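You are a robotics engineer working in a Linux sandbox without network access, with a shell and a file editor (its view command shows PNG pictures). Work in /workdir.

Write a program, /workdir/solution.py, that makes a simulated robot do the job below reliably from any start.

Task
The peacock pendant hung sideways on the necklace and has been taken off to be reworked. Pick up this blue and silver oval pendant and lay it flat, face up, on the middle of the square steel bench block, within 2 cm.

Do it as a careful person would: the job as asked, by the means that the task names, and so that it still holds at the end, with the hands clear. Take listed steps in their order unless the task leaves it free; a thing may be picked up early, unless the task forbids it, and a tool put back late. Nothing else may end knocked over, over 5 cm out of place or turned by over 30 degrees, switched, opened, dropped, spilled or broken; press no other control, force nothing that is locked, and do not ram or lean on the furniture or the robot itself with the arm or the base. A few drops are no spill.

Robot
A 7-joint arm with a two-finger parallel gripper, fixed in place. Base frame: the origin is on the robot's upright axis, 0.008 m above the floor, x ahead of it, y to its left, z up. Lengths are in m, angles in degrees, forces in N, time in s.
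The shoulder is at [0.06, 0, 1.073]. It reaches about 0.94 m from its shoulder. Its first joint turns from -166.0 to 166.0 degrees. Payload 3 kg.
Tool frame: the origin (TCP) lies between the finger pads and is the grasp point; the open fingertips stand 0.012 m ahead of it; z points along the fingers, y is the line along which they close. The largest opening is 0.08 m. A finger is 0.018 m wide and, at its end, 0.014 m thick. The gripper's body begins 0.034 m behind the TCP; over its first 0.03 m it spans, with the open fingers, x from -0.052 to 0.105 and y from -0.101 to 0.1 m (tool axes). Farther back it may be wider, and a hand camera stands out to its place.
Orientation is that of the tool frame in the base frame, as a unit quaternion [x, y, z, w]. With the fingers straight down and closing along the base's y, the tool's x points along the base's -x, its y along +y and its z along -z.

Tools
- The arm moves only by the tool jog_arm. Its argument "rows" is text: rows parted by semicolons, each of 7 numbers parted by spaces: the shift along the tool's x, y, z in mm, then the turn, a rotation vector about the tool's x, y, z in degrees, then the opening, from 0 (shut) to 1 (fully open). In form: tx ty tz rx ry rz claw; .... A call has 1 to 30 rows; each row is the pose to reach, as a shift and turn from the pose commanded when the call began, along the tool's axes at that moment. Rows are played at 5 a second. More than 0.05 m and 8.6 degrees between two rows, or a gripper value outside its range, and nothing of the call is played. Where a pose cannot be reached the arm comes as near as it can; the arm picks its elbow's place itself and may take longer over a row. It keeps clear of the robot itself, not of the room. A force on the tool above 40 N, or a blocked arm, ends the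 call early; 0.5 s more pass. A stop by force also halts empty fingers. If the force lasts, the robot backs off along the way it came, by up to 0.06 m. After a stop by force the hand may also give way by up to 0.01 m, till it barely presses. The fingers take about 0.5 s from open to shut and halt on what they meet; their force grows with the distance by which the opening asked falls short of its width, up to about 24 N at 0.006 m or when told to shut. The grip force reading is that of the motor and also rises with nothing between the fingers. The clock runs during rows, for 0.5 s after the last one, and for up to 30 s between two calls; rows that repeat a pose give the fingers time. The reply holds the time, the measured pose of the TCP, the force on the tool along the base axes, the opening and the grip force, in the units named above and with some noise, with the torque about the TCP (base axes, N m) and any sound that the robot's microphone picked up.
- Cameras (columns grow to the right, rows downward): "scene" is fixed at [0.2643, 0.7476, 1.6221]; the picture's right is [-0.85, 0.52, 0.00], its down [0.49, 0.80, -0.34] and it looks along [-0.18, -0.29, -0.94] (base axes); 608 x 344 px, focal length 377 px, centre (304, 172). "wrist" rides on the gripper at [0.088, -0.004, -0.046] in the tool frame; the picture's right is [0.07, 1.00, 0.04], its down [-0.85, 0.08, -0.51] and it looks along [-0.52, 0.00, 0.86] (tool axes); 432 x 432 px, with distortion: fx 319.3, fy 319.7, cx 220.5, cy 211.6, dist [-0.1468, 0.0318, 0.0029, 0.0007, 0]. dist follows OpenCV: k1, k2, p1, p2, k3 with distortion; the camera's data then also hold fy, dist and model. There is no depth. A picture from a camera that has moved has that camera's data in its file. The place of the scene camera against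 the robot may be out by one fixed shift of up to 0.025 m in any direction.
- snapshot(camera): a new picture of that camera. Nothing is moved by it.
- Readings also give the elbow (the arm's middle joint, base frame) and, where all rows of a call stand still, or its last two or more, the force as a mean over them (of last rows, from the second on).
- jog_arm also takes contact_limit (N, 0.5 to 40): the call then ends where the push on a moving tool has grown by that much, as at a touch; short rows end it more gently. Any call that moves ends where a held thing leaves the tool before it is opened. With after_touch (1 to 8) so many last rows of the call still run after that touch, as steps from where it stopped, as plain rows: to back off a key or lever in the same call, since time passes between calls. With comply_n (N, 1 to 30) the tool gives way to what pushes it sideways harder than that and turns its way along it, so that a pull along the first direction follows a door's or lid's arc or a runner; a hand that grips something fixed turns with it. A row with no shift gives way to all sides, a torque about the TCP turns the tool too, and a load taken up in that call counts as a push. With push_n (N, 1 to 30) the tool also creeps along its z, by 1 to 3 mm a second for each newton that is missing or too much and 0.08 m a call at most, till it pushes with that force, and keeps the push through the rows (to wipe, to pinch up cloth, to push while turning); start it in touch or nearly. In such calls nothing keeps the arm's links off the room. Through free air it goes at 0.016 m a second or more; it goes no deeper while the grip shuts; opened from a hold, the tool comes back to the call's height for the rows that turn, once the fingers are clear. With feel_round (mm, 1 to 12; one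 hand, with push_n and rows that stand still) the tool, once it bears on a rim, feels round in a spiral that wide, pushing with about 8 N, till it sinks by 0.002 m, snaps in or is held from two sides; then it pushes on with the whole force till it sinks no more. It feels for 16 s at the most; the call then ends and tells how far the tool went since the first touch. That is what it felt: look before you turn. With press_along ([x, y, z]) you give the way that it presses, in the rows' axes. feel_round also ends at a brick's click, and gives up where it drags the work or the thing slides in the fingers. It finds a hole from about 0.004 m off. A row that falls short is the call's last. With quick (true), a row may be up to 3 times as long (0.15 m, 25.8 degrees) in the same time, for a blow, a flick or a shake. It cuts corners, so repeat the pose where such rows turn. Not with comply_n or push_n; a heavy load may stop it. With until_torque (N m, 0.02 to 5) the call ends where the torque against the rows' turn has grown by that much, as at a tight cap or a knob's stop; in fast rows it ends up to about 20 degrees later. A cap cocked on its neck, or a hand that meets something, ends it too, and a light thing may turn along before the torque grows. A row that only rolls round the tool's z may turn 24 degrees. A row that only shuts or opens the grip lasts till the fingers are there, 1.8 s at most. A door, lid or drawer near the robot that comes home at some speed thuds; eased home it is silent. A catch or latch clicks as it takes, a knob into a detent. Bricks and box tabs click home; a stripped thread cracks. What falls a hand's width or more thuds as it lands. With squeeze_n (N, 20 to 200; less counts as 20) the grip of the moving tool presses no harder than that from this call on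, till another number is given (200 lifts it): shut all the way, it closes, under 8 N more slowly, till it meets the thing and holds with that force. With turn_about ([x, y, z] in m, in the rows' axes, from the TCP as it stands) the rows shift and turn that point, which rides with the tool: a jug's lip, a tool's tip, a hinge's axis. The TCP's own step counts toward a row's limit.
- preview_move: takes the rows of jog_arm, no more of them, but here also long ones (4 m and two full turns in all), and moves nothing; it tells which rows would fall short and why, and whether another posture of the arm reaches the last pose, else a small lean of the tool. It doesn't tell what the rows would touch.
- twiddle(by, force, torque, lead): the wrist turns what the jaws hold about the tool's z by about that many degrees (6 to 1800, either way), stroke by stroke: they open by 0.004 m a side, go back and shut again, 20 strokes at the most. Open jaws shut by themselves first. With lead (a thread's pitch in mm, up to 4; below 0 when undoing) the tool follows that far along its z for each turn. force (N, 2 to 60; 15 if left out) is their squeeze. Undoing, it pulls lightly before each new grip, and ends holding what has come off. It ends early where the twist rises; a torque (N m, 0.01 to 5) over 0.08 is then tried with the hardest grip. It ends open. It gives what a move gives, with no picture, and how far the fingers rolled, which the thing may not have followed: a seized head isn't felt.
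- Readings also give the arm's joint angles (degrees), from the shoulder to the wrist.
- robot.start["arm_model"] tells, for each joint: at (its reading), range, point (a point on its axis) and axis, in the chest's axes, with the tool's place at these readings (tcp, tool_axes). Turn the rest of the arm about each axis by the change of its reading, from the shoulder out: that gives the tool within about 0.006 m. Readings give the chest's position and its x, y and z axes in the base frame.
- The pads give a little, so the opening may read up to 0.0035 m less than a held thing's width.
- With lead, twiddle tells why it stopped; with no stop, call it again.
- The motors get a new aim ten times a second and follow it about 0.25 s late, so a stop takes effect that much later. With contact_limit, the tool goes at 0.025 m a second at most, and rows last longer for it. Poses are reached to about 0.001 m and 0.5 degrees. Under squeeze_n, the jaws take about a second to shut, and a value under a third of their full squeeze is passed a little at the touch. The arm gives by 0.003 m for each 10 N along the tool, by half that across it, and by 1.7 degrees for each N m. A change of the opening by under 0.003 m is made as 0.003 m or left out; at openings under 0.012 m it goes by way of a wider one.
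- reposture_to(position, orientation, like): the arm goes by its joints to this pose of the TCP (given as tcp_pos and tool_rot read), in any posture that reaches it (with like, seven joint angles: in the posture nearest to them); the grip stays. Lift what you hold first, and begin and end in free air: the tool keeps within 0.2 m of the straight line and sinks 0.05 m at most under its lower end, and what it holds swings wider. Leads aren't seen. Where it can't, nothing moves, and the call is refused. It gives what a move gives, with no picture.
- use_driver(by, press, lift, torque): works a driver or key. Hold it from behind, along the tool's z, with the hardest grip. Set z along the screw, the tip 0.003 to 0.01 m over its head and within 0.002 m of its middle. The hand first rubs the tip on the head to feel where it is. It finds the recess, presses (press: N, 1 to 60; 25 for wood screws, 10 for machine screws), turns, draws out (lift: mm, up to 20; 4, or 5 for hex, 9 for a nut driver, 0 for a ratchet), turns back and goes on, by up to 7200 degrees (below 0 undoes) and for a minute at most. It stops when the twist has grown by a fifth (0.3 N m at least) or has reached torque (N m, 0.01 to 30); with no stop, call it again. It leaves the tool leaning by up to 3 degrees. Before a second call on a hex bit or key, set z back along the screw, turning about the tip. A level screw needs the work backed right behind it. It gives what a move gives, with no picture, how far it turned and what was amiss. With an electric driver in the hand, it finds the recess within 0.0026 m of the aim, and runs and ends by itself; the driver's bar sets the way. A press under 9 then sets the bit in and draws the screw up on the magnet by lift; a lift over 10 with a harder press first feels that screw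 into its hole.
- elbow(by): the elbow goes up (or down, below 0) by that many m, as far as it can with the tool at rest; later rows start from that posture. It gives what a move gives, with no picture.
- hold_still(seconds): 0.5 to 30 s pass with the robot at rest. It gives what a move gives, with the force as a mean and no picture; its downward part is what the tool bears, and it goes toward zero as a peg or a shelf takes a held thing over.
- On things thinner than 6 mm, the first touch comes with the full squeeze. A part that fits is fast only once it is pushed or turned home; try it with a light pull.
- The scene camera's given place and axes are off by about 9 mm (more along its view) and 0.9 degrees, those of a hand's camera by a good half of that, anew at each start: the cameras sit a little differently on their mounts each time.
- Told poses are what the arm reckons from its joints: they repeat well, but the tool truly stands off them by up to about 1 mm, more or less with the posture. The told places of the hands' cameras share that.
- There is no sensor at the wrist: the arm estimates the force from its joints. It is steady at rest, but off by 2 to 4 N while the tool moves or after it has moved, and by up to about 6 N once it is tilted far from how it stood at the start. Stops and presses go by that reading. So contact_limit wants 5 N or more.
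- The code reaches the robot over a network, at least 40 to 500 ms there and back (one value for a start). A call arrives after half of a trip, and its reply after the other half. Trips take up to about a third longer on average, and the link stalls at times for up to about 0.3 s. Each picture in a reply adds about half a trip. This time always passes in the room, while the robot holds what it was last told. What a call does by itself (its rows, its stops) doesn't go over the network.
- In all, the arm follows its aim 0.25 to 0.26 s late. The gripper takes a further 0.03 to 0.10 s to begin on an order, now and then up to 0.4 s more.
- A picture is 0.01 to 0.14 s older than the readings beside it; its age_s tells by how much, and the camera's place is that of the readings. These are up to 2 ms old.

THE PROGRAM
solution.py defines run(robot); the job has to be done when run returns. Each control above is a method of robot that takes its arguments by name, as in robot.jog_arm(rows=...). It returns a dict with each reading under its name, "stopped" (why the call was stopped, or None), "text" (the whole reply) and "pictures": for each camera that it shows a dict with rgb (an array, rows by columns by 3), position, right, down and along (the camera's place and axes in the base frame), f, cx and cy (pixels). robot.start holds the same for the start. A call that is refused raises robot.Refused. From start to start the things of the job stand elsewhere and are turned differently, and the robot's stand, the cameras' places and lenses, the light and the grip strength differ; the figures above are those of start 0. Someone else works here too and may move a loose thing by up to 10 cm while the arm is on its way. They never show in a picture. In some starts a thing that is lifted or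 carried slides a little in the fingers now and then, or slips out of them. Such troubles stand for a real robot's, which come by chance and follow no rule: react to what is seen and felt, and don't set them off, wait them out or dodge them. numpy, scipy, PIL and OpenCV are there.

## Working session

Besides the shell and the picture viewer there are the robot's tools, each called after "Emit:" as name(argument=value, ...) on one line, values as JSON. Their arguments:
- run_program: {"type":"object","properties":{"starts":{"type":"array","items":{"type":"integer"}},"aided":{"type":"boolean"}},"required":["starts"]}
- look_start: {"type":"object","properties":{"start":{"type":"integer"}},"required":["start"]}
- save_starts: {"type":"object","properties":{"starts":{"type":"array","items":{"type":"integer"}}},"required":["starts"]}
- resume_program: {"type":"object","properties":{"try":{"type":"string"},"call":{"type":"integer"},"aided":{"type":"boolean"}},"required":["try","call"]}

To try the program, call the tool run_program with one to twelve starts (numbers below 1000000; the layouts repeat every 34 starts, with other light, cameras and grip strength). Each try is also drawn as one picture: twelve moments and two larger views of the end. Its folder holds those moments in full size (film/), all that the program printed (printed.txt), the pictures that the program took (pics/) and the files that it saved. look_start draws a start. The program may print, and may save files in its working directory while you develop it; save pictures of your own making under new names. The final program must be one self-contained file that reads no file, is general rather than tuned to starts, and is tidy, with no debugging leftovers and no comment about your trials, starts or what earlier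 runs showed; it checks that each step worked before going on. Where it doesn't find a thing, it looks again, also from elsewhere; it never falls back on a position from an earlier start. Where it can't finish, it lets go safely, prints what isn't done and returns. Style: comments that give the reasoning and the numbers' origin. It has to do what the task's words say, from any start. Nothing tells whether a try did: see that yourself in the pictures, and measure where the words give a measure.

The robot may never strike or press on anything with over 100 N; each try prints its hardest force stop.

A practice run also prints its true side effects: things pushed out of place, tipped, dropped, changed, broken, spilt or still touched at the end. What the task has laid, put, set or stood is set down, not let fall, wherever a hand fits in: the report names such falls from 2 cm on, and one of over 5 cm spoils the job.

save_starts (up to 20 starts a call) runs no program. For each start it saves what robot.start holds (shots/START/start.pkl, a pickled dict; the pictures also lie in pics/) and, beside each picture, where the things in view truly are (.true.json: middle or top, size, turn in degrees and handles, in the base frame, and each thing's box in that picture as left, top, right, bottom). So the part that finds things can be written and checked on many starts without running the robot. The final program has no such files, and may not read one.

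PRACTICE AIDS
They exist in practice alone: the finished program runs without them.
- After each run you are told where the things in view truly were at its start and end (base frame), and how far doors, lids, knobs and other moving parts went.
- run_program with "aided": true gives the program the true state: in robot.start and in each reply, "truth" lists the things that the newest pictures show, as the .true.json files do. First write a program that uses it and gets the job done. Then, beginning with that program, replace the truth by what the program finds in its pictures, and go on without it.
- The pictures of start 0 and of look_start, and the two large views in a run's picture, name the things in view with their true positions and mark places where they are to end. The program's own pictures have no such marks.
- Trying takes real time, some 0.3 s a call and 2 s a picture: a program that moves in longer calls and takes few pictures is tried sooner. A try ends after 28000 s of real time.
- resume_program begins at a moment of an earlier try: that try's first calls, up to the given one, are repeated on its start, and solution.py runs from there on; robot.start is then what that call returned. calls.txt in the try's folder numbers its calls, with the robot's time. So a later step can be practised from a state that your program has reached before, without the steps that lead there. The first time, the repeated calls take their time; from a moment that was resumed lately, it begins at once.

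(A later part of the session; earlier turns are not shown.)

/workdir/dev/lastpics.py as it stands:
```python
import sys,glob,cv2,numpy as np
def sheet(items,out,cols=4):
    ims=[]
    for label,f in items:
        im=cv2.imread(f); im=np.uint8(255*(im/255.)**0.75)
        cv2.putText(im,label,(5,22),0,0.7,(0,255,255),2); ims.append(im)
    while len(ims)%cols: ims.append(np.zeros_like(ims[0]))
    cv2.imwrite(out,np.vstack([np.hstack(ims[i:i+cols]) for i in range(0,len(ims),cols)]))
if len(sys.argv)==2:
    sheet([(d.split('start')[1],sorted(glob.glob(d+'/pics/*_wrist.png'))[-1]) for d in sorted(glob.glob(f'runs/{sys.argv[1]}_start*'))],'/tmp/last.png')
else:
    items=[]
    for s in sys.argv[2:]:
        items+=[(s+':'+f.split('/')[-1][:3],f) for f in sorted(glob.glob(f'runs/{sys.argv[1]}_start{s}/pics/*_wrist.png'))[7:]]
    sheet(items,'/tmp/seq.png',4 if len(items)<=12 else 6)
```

Emit:
run_program(starts=[510,511,512,513,514,515,516,517,518,519,520,521])

```text
start 510: the program ran to its end; ended at 56 s after 33 calls; force stops 0; side effects: none; picture: runs/063_start510/film.png
truly, at the start (base frame, m): peacock pendant middle [0.299, 0.437, 0.757], turned 134.0 degrees; bench block face top [0.362, 0.672, 0.771], turned -54.0 degrees; chain-nose pliers middle [0.634, 0.393, 0.756], turned -82.0 degrees; chain-nose pliers handle middle [0.666, 0.405, 0.756], turned to -0.0 degrees (shut 17.0, open 0.0); stone bead link middle [0.725, 0.433, 0.756], turned 114.0 degrees; flat-nose pliers middle [0.559, 0.606, 0.756], turned 21.0 degrees; stone bead link middle [0.762, 0.361, 0.756], turned 139.0 degrees; wire-wrapped silk bead middle [0.762, 0.393, 0.757], turned -79.0 degrees; stone bead link middle [0.785, 0.341, 0.756], turned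 -41.0 degrees; flat-nose pliers handle middle [0.538, 0.637, 0.756], turned to -0.0 degrees (shut 17.0, open 0.0); round pendant blank middle [0.805, 0.266, 0.753], turned 139.0 degrees
truly, at the end (base frame, m): peacock pendant middle [0.362, 0.672, 0.776], turned 154.0 degrees; bench block face top [0.362, 0.672, 0.771], turned -54.0 degrees; turquoise bead middle [0.421, 0.558, 0.756], turned 60.0 degrees; steel bench block middle [0.362, 0.672, 0.761], turned -48.0 degrees; copper disc middle [0.246, 0.691, 0.752], turned -66.0 degrees; copper disc middle [0.318, 0.745, 0.752], turned -41.0 degrees; copper disc middle [0.357, 0.774, 0.752], turned 10.0 degrees; flat-nose pliers middle [0.559, 0.606, 0.756], turned 21.0 degrees; flat-nose pliers handle middle [0.538, 0.637, 0.756], turned to -0.0 degrees (shut 17.0, open 0.0); carnelian bead middle [0.537, 0.691, 0.756], turned 3.0 degrees; digital caliper middle [0.463, 0.826, 0.756], turned -81.0 degrees; stone bead link middle [0.587, 0.745, 0.76], turned -82.0 degrees; caliper slide middle [0.471, 0.856, 0.758], slid to 0.022 (shut 0.0, open 0.1); chain-nose pliers middle [0.634, 0.393, 0.756], turned -82.0 degrees; stone bead link middle [0.603, 0.745, 0.76], turned -107.0 degrees; chasing hammer middle [0.282, 0.836, 0.764], turned 86.0 degrees
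truly, parts that move: chain-nose pliers handle turns from 17 (shut) to 0 (open) degrees: -0 at the start, -0 to -0 on the way, -0 at the end; flat-nose pliers handle turns from 17 (shut) to 0 (open) degrees: -0 at the start, -0 to -0 on the way, -0 at the end; caliper slide slides from 0 (shut) to 100 (open) mm: 22 at the start, 22 to 22 on the way, 22 at the end; bead box lid turns from 0 (shut) to 105 (open) degrees: 94.1 at the start, 94.1 to 94.1 on the way, 94.1 at the end
Done: the pendant lies face up on the middle of the bench block.

start 511: the program ran to its end; ended at 60 s after 34 calls; force stops 0; side effects: none; picture: runs/063_start511/film.png
truly, at the start (base frame, m): peacock pendant middle [0.464, 0.375, 0.772], turned -101.0 degrees; bench block face top [0.433, 0.654, 0.785], turned -62.0 degrees; flat-nose pliers middle [0.544, 0.472, 0.77], turned 45.0 degrees; flat-nose pliers handle middle [0.513, 0.491, 0.77], turned to -0.0 degrees (shut 17.0, open 0.0); turquoise bead middle [0.471, 0.511, 0.77], turned 47.0 degrees; chain-nose pliers middle [0.651, 0.316, 0.77], turned 5.0 degrees; chain-nose pliers handle middle [0.64, 0.35, 0.77], turned to -0.0 degrees (shut 17.0, open 0.0); steel bench block middle [0.433, 0.654, 0.775], turned -56.0 degrees; stone bead link middle [0.755, 0.294, 0.77], turned 31.0 degrees; copper disc middle [0.335, 0.65, 0.767], turned -97.0 degrees; wire-wrapped silk bead middle [0.797, 0.32, 0.771], turned -85.0 degrees; stone bead link middle [0.797, 0.234, 0.77], turned -178.0 degrees
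truly, at the end (base frame, m): peacock pendant middle [0.432, 0.655, 0.791], turned -33.0 degrees; bench block face top [0.433, 0.654, 0.785], turned -62.0 degrees; turquoise bead middle [0.471, 0.511, 0.77], turned 47.0 degrees; copper disc middle [0.335, 0.65, 0.767], turned -97.0 degrees; steel bench block middle [0.433, 0.654, 0.775], turned -56.0 degrees; flat-nose pliers handle middle [0.513, 0.491, 0.77], turned to -0.0 degrees (shut 17.0, open 0.0); flat-nose pliers middle [0.544, 0.472, 0.77], turned 45.0 degrees; copper disc middle [0.396, 0.737, 0.767], turned -32.0 degrees; copper disc middle [0.376, 0.754, 0.767], turned -33.0 degrees; carnelian bead middle [0.535, 0.678, 0.77], turned -95.0 degrees; caliper slide middle [0.478, 0.794, 0.772], slid to 0.022 (shut 0.0, open 0.1); digital caliper middle [0.502, 0.776, 0.77], turned -12.0 degrees; chasing hammer middle [0.337, 0.79, 0.778], turned 53.0 degrees; chain-nose pliers handle middle [0.64, 0.35, 0.77], turned to -0.0 degrees (shut 17.0, open 0.0); stone bead link middle [0.679, 0.623, 0.774], turned -71.0 degrees; stone bead link middle [0.694, 0.625, 0.774], turned -96.0 degrees
truly, parts that move: flat-nose pliers handle turns from 17 (shut) to 0 (open) degrees: -0 at the start, -0 to -0 on the way, -0 at the end; chain-nose pliers handle turns from 17 (shut) to 0 (open) degrees: -0 at the start, -0 to -0 on the way, -0 at the end; caliper slide slides from 0 (shut) to 100 (open) mm: 22 at the start, 22 to 22 on the way, 22 at the end
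Done: the pendant lies face up on the middle of the bench block.

start 512: the program ran to its end; ended at 55 s after 38 calls; force stops 0; side effects: none; picture: runs/063_start512/film.png
truly, at the start (base frame, m): peacock pendant middle [0.164, 0.454, 0.766], turned -142.0 degrees; bench block face top [0.314, 0.704, 0.779], turned -56.0 degrees; steel bench block middle [0.314, 0.704, 0.77], turned -50.0 degrees; flat-nose pliers handle middle [0.454, 0.53, 0.765], turned to -0.0 degrees (shut 17.0, open 0.0); flat-nose pliers middle [0.488, 0.534, 0.765], turned 84.0 degrees; copper disc middle [0.224, 0.769, 0.761], turned -67.0 degrees
truly, at the end (base frame, m): peacock pendant middle [0.315, 0.704, 0.785], turned 159.0 degrees; bench block face top [0.314, 0.704, 0.779], turned -56.0 degrees; steel bench block middle [0.314, 0.704, 0.77], turned -50.0 degrees; turquoise bead middle [0.43, 0.634, 0.764], turned -47.0 degrees; flat-nose pliers handle middle [0.454, 0.53, 0.765], turned to -0.0 degrees (shut 17.0, open 0.0); copper disc middle [0.224, 0.769, 0.761], turned -67.0 degrees; copper disc middle [0.272, 0.781, 0.761], turned -77.0 degrees; flat-nose pliers middle [0.488, 0.534, 0.765], turned 84.0 degrees; copper disc middle [0.275, 0.811, 0.761], turned -81.0 degrees; carnelian bead middle [0.468, 0.721, 0.764], turned -46.0 degrees; chain-nose pliers middle [0.566, 0.43, 0.765], turned -61.0 degrees; stone bead link middle [0.548, 0.71, 0.769], turned -63.0 degrees; caliper slide middle [0.386, 0.867, 0.767], slid to 0.022 (shut 0.0, open 0.1); stone bead link middle [0.563, 0.714, 0.769], turned -88.0 degrees; chasing hammer middle [0.184, 0.878, 0.773], turned 21.0 degrees; chain-nose pliers handle middle [0.592, 0.454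, 0.765], turned to -0.0 degrees (shut 17.0, open 0.0)
truly, parts that move: flat-nose pliers handle turns from 17 (shut) to 0 (open) degrees: -0 at the start, -0 to -0 on the way, -0 at the end; chain-nose pliers handle turns from 17 (shut) to 0 (open) degrees: -0 at the start, -0 to -0 on the way, -0 at the end; caliper slide slides from 0 (shut) to 100 (open) mm: 22 at the start, 22 to 22 on the way, 22 at the end
Done: the pendant lies face up on the middle of the bench block.

start 513: the program ran to its end; ended at 58 s after 39 calls; force stops 0; side effects: none; picture: runs/063_start513/film.png
truly, at the start (base frame, m): peacock pendant middle [0.418, 0.46, 0.772], turned -73.0 degrees; bench block face top [0.375, 0.657, 0.785], turned -52.0 degrees; turquoise bead middle [0.384, 0.546, 0.77], turned 12.0 degrees; chain-nose pliers middle [0.623, 0.333, 0.77], turned -22.0 degrees; flat-nose pliers middle [0.536, 0.506, 0.771], turned 20.0 degrees; chain-nose pliers handle middle [0.629, 0.368, 0.771], turned to -0.0 degrees (shut 17.0, open 0.0); flat-nose pliers handle middle [0.516, 0.536, 0.771], turned to -0.0 degrees (shut 17.0, open 0.0); carnelian bead middle [0.48, 0.611, 0.77], turned -10.0 degrees; steel bench block middle [0.375, 0.657, 0.776], turned -46.0 degrees
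truly, at the end (base frame, m): peacock pendant middle [0.374, 0.658, 0.791], turned -30.0 degrees; bench block face top [0.375, 0.657, 0.785], turned -52.0 degrees; turquoise bead middle [0.384, 0.546, 0.77], turned 12.0 degrees; steel bench block middle [0.375, 0.657, 0.776], turned -46.0 degrees; copper disc middle [0.29, 0.706, 0.767], turned -25.0 degrees; carnelian bead middle [0.48, 0.611, 0.77], turned -10.0 degrees; flat-nose pliers handle middle [0.516, 0.536, 0.771], turned to -0.0 degrees (shut 17.0, open 0.0); copper disc middle [0.293, 0.739, 0.767], turned -35.0 degrees; flat-nose pliers middle [0.536, 0.506, 0.771], turned 20.0 degrees; copper disc middle [0.337, 0.759, 0.767], turned -73.0 degrees; stone bead link middle [0.554, 0.641, 0.774], turned -59.0 degrees; stone bead link middle [0.569, 0.647, 0.774], turned -84.0 degrees; caliper slide middle [0.394, 0.819, 0.773], slid to 0.022 (shut 0.0, open 0.1); turquoise bead middle [0.596, 0.64, 0.775], turned 119.0 degrees; turquoise bead middle [0.585, 0.669, 0.775], turned 25.0 degrees; tiger eye bead middle [0.579, 0.687, 0.776], turned 72.0 degrees
truly, parts that move: chain-nose pliers handle turns from 17 (shut) to 0 (open) degrees: -0 at the start, -0 to -0 on the way, -0 at the end; flat-nose pliers handle turns from 17 (shut) to 0 (open) degrees: -0 at the start, -0 to -0 on the way, -0 at the end; caliper slide slides from 0 (shut) to 100 (open) mm: 22 at the start, 22 to 22 on the way, 22 at the end; large jump ring end turns from 0 (shut) to 35 (open) degrees: 0 at the start, 0 to 0 on the way, 0 at the end; large jump ring end turns from 0 (shut) to 35 (open) degrees: -0 at the start, -0 to -0 on the way, -0 at the end
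Done: the pendant lies face up on the middle of the bench block.

start 514: the program ran to its end; ended at 68 s after 39 calls; force stops 0; side effects: none; picture: runs/063_start514/film.png
truly, at the start (base frame, m): peacock pendant middle [0.204, 0.528, 0.769], turned 176.0 degrees; bench block face top [0.392, 0.723, 0.782], turned -37.0 degrees; turquoise bead middle [0.405, 0.611, 0.767], turned 3.0 degrees; flat-nose pliers middle [0.592, 0.583, 0.767], turned 59.0 degrees; flat-nose pliers handle middle [0.558, 0.594, 0.767], turned to -0.0 degrees (shut 17.0, open 0.0); chain-nose pliers middle [0.687, 0.472, 0.767], turned -92.0 degrees; chain-nose pliers handle middle [0.724, 0.48, 0.768], turned to -0.0 degrees (shut 17.0, open 0.0); stone bead link middle [0.735, 0.456, 0.767], turned 56.0 degrees; steel bench block middle [0.392, 0.723, 0.772], turned -31.0 degrees; copper disc middle [0.317, 0.724, 0.764], turned -67.0 degrees; stone bead link middle [0.765, 0.373, 0.767], turned 135.0 degrees; wire-wrapped silk bead middle [0.767, 0.405, 0.768], turned -83.0 degrees; stone bead link middle [0.787, 0.352, 0.767], turned -45.0 degrees
truly, at the end (base frame, m): peacock pendant middle [0.393, 0.722, 0.788], turned 156.0 degrees; bench block face top [0.392, 0.723, 0.782], turned -37.0 degrees; turquoise bead middle [0.405, 0.611, 0.767], turned 3.0 degrees; copper disc middle [0.317, 0.724, 0.764], turned -67.0 degrees; steel bench block middle [0.392, 0.723, 0.772], turned -31.0 degrees; carnelian bead middle [0.475, 0.666, 0.767], turned -9.0 degrees; copper disc middle [0.296, 0.764, 0.764], turned -12.0 degrees; flat-nose pliers handle middle [0.558, 0.594, 0.767], turned to -0.0 degrees (shut 17.0, open 0.0); flat-nose pliers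 middle [0.592, 0.583, 0.767], turned 59.0 degrees; copper disc middle [0.402, 0.837, 0.764], turned -76.0 degrees; howlite bead middle [0.585, 0.75, 0.771], turned -14.0 degrees; howlite bead middle [0.615, 0.742, 0.771], turned 80.0 degrees; tiger eye bead middle [0.634, 0.738, 0.773], turned 33.0 degrees; digital caliper middle [0.449, 0.894, 0.767], turned -92.0 degrees; chain-nose pliers middle [0.687, 0.472, 0.767], turned -92.0 degrees; jasper bead middle [0.623, 0.781, 0.772], turned 80.0 degrees
truly, parts that move: flat-nose pliers handle turns from 17 (shut) to 0 (open) degrees: -0 at the start, -0 to -0 on the way, -0 at the end; chain-nose pliers handle turns from 17 (shut) to 0 (open) degrees: -0 at the start, -0 to -0 on the way, -0 at the end; caliper slide slides from 0 (shut) to 100 (open) mm: 22 at the start, 22 to 22 on the way, 22 at the end; bead box catch turns from 0 (shut) to 30 (open) degrees: -0 at the start, -0 to -0 on the way, -0 at the end; bead box lid turns from 0 (shut) to 105 (open) degrees: 105 at the start, 105 to 105 on the way, 105 at the end
Done: the pendant lies face up on the middle of the bench block.

start 515: the program ran to its end; ended at 62 s after 33 calls; force stops 0; side effects: none; picture: runs/063_start515/film.png
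truly, at the start (base frame, m): peacock pendant middle [0.06, 0.604, 0.762], turned -99.0 degrees; bench block face top [0.259, 0.69, 0.775], turned -45.0 degrees; chain-nose pliers middle [0.513, 0.4, 0.76], turned -47.0 degrees; chain-nose pliers handle middle [0.533, 0.429, 0.761], turned to -0.0 degrees (shut 17.0, open 0.0); flat-nose pliers middle [0.452, 0.565, 0.76], turned 17.0 degrees; flat-nose pliers handle middle [0.434, 0.596, 0.761], turned to -0.0 degrees (shut 17.0, open 0.0); stone bead link middle [0.652, 0.38, 0.76], turned 140.0 degrees; wire-wrapped silk bead middle [0.652, 0.412, 0.761], turned -78.0 degrees; stone bead link middle [0.676, 0.361, 0.76], turned -40.0 degrees; stone bead link middle [0.671, 0.454, 0.76], turned 89.0 degrees; stone bead link middle [0.498, 0.673, 0.764], turned -39.0 degrees; wire-wrapped silk bead middle [0.706, 0.356, 0.761], turned -41.0 degrees; steel bench block middle [0.259, 0.69, 0.766], turned -39.0 degrees; round pendant blank middle [0.697, 0.286, 0.757], turned -40.0 degrees; small clear bag middle [0.705, 0.421, 0.757]
truly, at the end (base frame, m): peacock pendant middle [0.258, 0.689, 0.781], turned -16.0 degrees; bench block face top [0.259, 0.69, 0.775], turned -45.0 degrees; steel bench block middle [0.259, 0.69, 0.766], turned -39.0 degrees; turquoise bead middle [0.369, 0.645, 0.76], turned 32.0 degrees; copper disc middle [0.22, 0.751, 0.757], turned -60.0 degrees; copper disc middle [0.192, 0.755, 0.757], turned -48.0 degrees; flat-nose pliers handle middle [0.434, 0.596, 0.761], turned to -0.0 degrees (shut 17.0, open 0.0); flat-nose pliers middle [0.452, 0.565, 0.76], turned 17.0 degrees; copper disc middle [0.217, 0.788, 0.757], turned -12.0 degrees; digital caliper middle [0.263, 0.808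, 0.761], turned -30.0 degrees; caliper slide middle [0.245, 0.833, 0.762], slid to 0.022 (shut 0.0, open 0.1); bead organiser box middle [0.517, 0.723, 0.77], turned -49.0 degrees; tiger eye bead middle [0.508, 0.747, 0.766], turned 45.0 degrees; chain-nose pliers handle middle [0.533, 0.429, 0.761], turned to -0.0 degrees (shut 17.0, open 0.0); chasing hammer middle [0.16, 0.909, 0.769], turned 24.0 degrees; bead box catch middle [0.587, 0.783, 0.915], turned to -0.0 degrees (shut 0.0, open 30.0)
truly, parts that move: chain-nose pliers handle turns from 17 (shut) to 0 (open) degrees: -0 at the start, -0 to -0 on the way, -0 at the end; flat-nose pliers handle turns from 17 (shut) to 0 (open) degrees: -0 at the start, -0 to -0 on the way, -0 at the end; caliper slide slides from 0 (shut) to 100 (open) mm: 22 at the start, 22 to 22 on the way, 22 at the end; bead box lid turns from 0 (shut) to 105 (open) degrees: 105 at the start, 105 to 105 on the way, 105 at the end; bead box catch turns from 0 (shut) to 30 (open) degrees: -0 at the start, -0 to -0 on the way, -0 at the end; white task lamp switch turns from 0 (shut) to 60 (open) degrees: 60 at the start, 60 to 60 on the way, 60 at the end
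Done: the pendant lies face up on the middle of the bench block.

start 516: the program ran to its end; ended at 54 s after 33 calls; force stops 0; side effects: none; picture: runs/063_start516/film.png
truly, at the start (base frame, m): peacock pendant middle [0.411, 0.458, 0.759], turned -122.0 degrees; bench block face top [0.308, 0.745, 0.773], turned -36.0 degrees; copper disc middle [0.226, 0.723, 0.754], turned 20.0 degrees
truly, at the end (base frame, m): peacock pendant middle [0.308, 0.745, 0.778], turned -21.0 degrees; bench block face top [0.308, 0.745, 0.773], turned -36.0 degrees; copper disc middle [0.226, 0.723, 0.754], turned 20.0 degrees; steel bench block middle [0.308, 0.745, 0.763], turned -30.0 degrees; turquoise bead middle [0.414, 0.693, 0.758], turned -20.0 degrees; flat-nose pliers middle [0.511, 0.657, 0.758], turned -11.0 degrees; copper disc middle [0.239, 0.826, 0.754], turned -59.0 degrees; carnelian bead middle [0.464, 0.734, 0.758], turned -95.0 degrees; copper disc middle [0.31, 0.833, 0.754], turned -49.0 degrees; flat-nose pliers handle middle [0.51, 0.695, 0.759], turned to -0.0 degrees (shut 17.0, open 0.0); chain-nose pliers middle [0.602, 0.483, 0.758], turned -29.0 degrees; chasing hammer middle [0.207, 0.857, 0.766], turned 69.0 degrees; caliper slide middle [0.357, 0.913, 0.76], slid to 0.022 (shut 0.0, open 0.1); digital caliper middle [0.381, 0.893, 0.758], turned -16.0 degrees; chain-nose pliers handle middle [0.611, 0.517, 0.758], turned to -0.0 degrees (shut 17.0, open 0.0); ear wire middle [0.559, 0.775, 0.758], turned -40.0 degrees
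truly, parts that move: flat-nose pliers handle turns from 17 (shut) to 0 (open) degrees: -0 at the start, -0 to -0 on the way, -0 at the end; chain-nose pliers handle turns from 17 (shut) to 0 (open) degrees: -0 at the start, -0 to -0 on the way, -0 at the end; caliper slide slides from 0 (shut) to 100 (open) mm: 22 at the start, 22 to 22 on the way, 22 at the end
Done: the pendant lies face up on the middle of the bench block.

start 517: the program ran to its end; ended at 64 s after 34 calls; force stops 0; side effects: none; picture: runs/063_start517/film.png
truly, at the start (base frame, m): peacock pendant middle [0.321, 0.624, 0.775], turned 43.0 degrees; bench block face top [0.485, 0.621, 0.788], turned -34.0 degrees
truly, at the end (base frame, m): peacock pendant middle [0.485, 0.621, 0.794], turned -34.0 degrees; bench block face top [0.485, 0.621, 0.788], turned -34.0 degrees; turquoise bead middle [0.527, 0.554, 0.773], turned 4.0 degrees; steel bench block middle [0.485, 0.621, 0.779], turned -28.0 degrees; copper disc middle [0.4, 0.661, 0.77], turned -70.0 degrees; copper disc middle [0.426, 0.672, 0.77], turned -54.0 degrees; carnelian bead middle [0.612, 0.545, 0.773], turned -1.0 degrees; copper disc middle [0.542, 0.659, 0.77], turned -95.0 degrees; flat-nose pliers middle [0.648, 0.466, 0.774], turned -31.0 degrees; flat-nose pliers handle middle [0.659, 0.5, 0.774], turned to -0.0 degrees (shut 17.0, open 0.0); caliper slide middle [0.518, 0.736, 0.776], slid to 0.022 (shut 0.0, open 0.1); digital caliper middle [0.541, 0.715, 0.774], turned -18.0 degrees; chain-nose pliers handle middle [0.682, 0.295, 0.774], turned to -0.0 degrees (shut 17.0, open 0.0); chasing hammer middle [0.352, 0.807, 0.782], turned 27.0 degrees; howlite bead middle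 [0.728, 0.634, 0.777], turned 83.0 degrees; chain-nose pliers middle [0.691, 0.257, 0.774], turned -1.0 degrees
truly, parts that move: caliper slide slides from 0 (shut) to 100 (open) mm: 22 at the start, 22 to 22 on the way, 22 at the end; flat-nose pliers handle turns from 17 (shut) to 0 (open) degrees: -0 at the start, -0 to -0 on the way, -0 at the end; chain-nose pliers handle turns from 17 (shut) to 0 (open) degrees: -0 at the start, -0 to -0 on the way, -0 at the end
Done: the pendant lies face up on the middle of the bench block.

start 518: the program ran to its end; ended at 57 s after 34 calls; force stops 0; side effects: none; picture: runs/063_start518/film.png
truly, at the start (base frame, m): peacock pendant middle [0.071, 0.612, 0.761], turned -64.0 degrees; bench block face top [0.269, 0.713, 0.774], turned -35.0 degrees; copper disc middle [0.2, 0.674, 0.756], turned -2.0 degrees; steel bench block middle [0.269, 0.713, 0.765], turned -29.0 degrees; flat-nose pliers middle [0.452, 0.535, 0.76], turned 2.0 degrees; carnelian bead middle [0.344, 0.709, 0.759], turned -49.0 degrees; turquoise bead middle [0.395, 0.661, 0.759], turned 35.0 degrees; flat-nose pliers handle middle [0.443, 0.57, 0.76], turned to -0.0 degrees (shut 17.0, open 0.0); copper disc middle [0.305, 0.781, 0.756], turned -26.0 degrees
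truly, at the end (base frame, m): peacock pendant middle [0.268, 0.715, 0.78], turned -16.0 degrees; bench block face top [0.269, 0.713, 0.774], turned -35.0 degrees; copper disc middle [0.2, 0.674, 0.756], turned -2.0 degrees; steel bench block middle [0.269, 0.713, 0.765], turned -29.0 degrees; carnelian bead middle [0.344, 0.709, 0.759], turned -49.0 degrees; turquoise bead middle [0.395, 0.661, 0.759], turned 35.0 degrees; flat-nose pliers middle [0.452, 0.535, 0.76], turned 2.0 degrees; flat-nose pliers handle middle [0.443, 0.57, 0.76], turned to -0.0 degrees (shut 17.0, open 0.0); copper disc middle [0.305, 0.781, 0.756], turned -26.0 degrees; copper disc middle [0.183, 0.791, 0.756], turned -4.0 degrees; howlite bead middle [0.462, 0.728, 0.763], turned 2.0 degrees; howlite bead middle [0.462, 0.745, 0.763], turned 143.0 degrees; jasper bead middle [0.46, 0.766, 0.764], turned 2.0 degrees; howlite bead middle [0.477, 0.744, 0.763], turned 49.0 degrees; howlite bead middle [0.493, 0.729, 0.763], turned 96.0 degrees; jasper bead middle [0.46, 0.783, 0.764], turned 143.0 degrees
truly, parts that move: flat-nose pliers handle turns from 17 (shut) to 0 (open) degrees: -0 at the start, -0 to -0 on the way, -0 at the end; bead box lid turns from 0 (shut) to 105 (open) degrees: 105 at the start, 105 to 105 on the way, 105 at the end; caliper slide slides from 0 (shut) to 100 (open) mm: 22 at the start, 22 to 22 on the way, 22 at the end
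Done: the pendant lies face up on the middle of the bench block.

start 519: the program ran to its end; ended at 92 s after 58 calls; force stops 0; side effects: none; picture: runs/063_start519/film.png
truly, at the start (base frame, m): peacock pendant middle [0.115, 0.652, 0.771], turned -123.0 degrees; bench block face top [0.419, 0.686, 0.784], turned -49.0 degrees
truly, at the end (base frame, m): peacock pendant middle [0.418, 0.686, 0.79], turned 153.0 degrees; bench block face top [0.419, 0.686, 0.784], turned -49.0 degrees; steel bench block middle [0.419, 0.686, 0.774], turned -43.0 degrees; turquoise bead middle [0.478, 0.642, 0.769], turned 39.0 degrees; carnelian bead middle [0.487, 0.707, 0.769], turned -40.0 degrees; flat-nose pliers middle [0.592, 0.55, 0.769], turned -29.0 degrees; copper disc middle [0.342, 0.774, 0.766], turned -28.0 degrees; copper disc middle [0.43, 0.773, 0.766], turned -80.0 degrees; copper disc middle [0.372, 0.79, 0.766], turned 5.0 degrees; flat-nose pliers handle middle [0.602, 0.584, 0.769], turned to -0.0 degrees (shut 17.0, open 0.0); ear wire middle [0.611, 0.641, 0.769], turned -26.0 degrees; howlite bead middle [0.611, 0.681, 0.773], turned 60.0 degrees; tiger eye bead middle [0.627, 0.67, 0.775], turned 13.0 degrees; chasing hammer middle [0.278, 0.796, 0.777], turned 52.0 degrees; stone bead link middle [0.658, 0.6, 0.773], turned -24.0 degrees; tiger eye bead middle [0.652, 0.652, 0.775], turned 107.0 degrees
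truly, parts that move: flat-nose pliers handle turns from 17 (shut) to 0 (open) degrees: -0 at the start, -0 to -0 on the way, -0 at the end; chain-nose pliers handle turns from 17 (shut) to 0 (open) degrees: -0 at the start, -0 to -0 on the way, -0 at the end; bead box lid turns from 0 (shut) to 105 (open) degrees: 105 at the start, 105 to 105 on the way, 105 at the end; caliper slide slides from 0 (shut) to 100 (open) mm: 22 at the start, 22 to 22 on the way, 22 at the end; white task lamp switch turns from 0 (shut) to 60 (open) degrees: 60 at the start, 60 to 60 on the way, 60 at the end; large jump ring end turns from 0 (shut) to 35 (open) degrees: 0 at the start, 0 to 0 on the way, 0 at the end; large jump ring end turns from 0 (shut) to 35 (open) degrees: -0 at the start, -0 to -0 on the way, -0 at the end; large jump ring end turns from 0 (shut) to 35 (open) degrees: -0 at the start, -0 to -0 on the way, -0 at the end
Done: the pendant lies face up on the middle of the bench block.

start 520: the program ran to its end; ended at 69 s after 40 calls; force stops 0; side effects: none; picture: runs/063_start520/film.png
truly, at the start (base frame, m): peacock pendant middle [0.068, 0.484, 0.769], turned 158.0 degrees; bench block face top [0.252, 0.695, 0.782], turned -58.0 degrees; copper disc middle [0.131, 0.723, 0.764], turned -41.0 degrees
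truly, at the end (base frame, m): peacock pendant middle [0.25, 0.695, 0.788], turned 164.0 degrees; bench block face top [0.252, 0.695, 0.782], turned -58.0 degrees; turquoise bead middle [0.27, 0.591, 0.767], turned -6.0 degrees; steel bench block middle [0.252, 0.695, 0.772], turned -52.0 degrees; copper disc middle [0.131, 0.723, 0.764], turned -41.0 degrees; flat-nose pliers handle middle [0.402, 0.593, 0.768], turned to -0.0 degrees (shut 17.0, open 0.0); carnelian bead middle [0.391, 0.672, 0.767], turned -7.0 degrees; copper disc middle [0.182, 0.774, 0.764], turned 19.0 degrees; flat-nose pliers middle [0.44, 0.589, 0.767], turned 72.0 degrees; copper disc middle [0.23, 0.793, 0.764], turned 10.0 degrees; howlite bead middle [0.423, 0.77, 0.771], turned -24.0 degrees; howlite bead middle [0.451, 0.757, 0.771], turned 70.0 degrees; howlite bead middle [0.443, 0.777, 0.771], turned 23.0 degrees; tiger eye bead middle [0.467, 0.75, 0.773], turned 23.0 degrees; caliper slide middle [0.291, 0.872, 0.769], slid to 0.022 (shut 0.0, open 0.1); digital caliper middle [0.317, 0.855, 0.767], turned -9.0 degrees
truly, parts that move: flat-nose pliers handle turns from 17 (shut) to 0 (open) degrees: -0 at the start, -0 to -0 on the way, -0 at the end; chain-nose pliers handle turns from 17 (shut) to 0 (open) degrees: -0 at the start, -0 to -0 on the way, -0 at the end; caliper slide slides from 0 (shut) to 100 (open) mm: 22 at the start, 22 to 22 on the way, 22 at the end; large jump ring end turns from 0 (shut) to 35 (open) degrees: 0 at the start, 0 to 0 on the way, 0 at the end
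Done: the pendant lies face up on the middle of the bench block.

start 521: the program ran to its end; ended at 63 s after 39 calls; force stops 0; side effects: none; picture: runs/063_start521/film.png
truly, at the start (base frame, m): peacock pendant middle [0.221, 0.686, 0.762], turned -147.0 degrees; bench block face top [0.467, 0.651, 0.775], turned -62.0 degrees; copper disc middle [0.368, 0.649, 0.757], turned -56.0 degrees; steel bench block middle [0.467, 0.651, 0.766], turned -56.0 degrees; flat-nose pliers middle [0.559, 0.473, 0.761], turned -5.0 degrees; flat-nose pliers handle middle [0.554, 0.511, 0.761], turned to -0.0 degrees (shut 17.0, open 0.0); turquoise bead middle [0.528, 0.593, 0.76], turned -40.0 degrees
truly, at the end (base frame, m): peacock pendant middle [0.462, 0.648, 0.781], turned 147.0 degrees; bench block face top [0.467, 0.651, 0.775], turned -62.0 degrees; copper disc middle [0.368, 0.649, 0.757], turned -56.0 degrees; steel bench block middle [0.467, 0.651, 0.766], turned -56.0 degrees; flat-nose pliers middle [0.559, 0.473, 0.761], turned -5.0 degrees; turquoise bead middle [0.528, 0.593, 0.76], turned -40.0 degrees; flat-nose pliers handle middle [0.554, 0.511, 0.761], turned to -0.0 degrees (shut 17.0, open 0.0); copper disc middle [0.508, 0.699, 0.757], turned -65.0 degrees; copper disc middle [0.439, 0.74, 0.757], turned -87.0 degrees; carnelian bead middle [0.623, 0.587, 0.76], turned -17.0 degrees; digital caliper middle [0.579, 0.721, 0.761], turned -70.0 degrees; caliper slide middle [0.581, 0.752, 0.763], slid to 0.022 (shut 0.0, open 0.1); howlite bead middle [0.678, 0.679, 0.764], turned -2.0 degrees; howlite bead middle [0.68, 0.696, 0.764], turned 139.0 degrees; chasing hammer middle [0.401, 0.802, 0.769], turned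 54.0 degrees; jasper bead middle [0.679, 0.718, 0.765], turned -2.0 degrees
truly, parts that move: flat-nose pliers handle turns from 17 (shut) to 0 (open) degrees: -0 at the start, -0 to -0 on the way, -0 at the end; caliper slide slides from 0 (shut) to 100 (open) mm: 22 at the start, 22 to 22 on the way, 22 at the end
Done: the pendant lies face up on the middle of the bench block.
```

```bash
cd /workdir && python dev/lastpics.py 063 && python dev/lastpics.py 063 519 521
```

```text
(no output)
```

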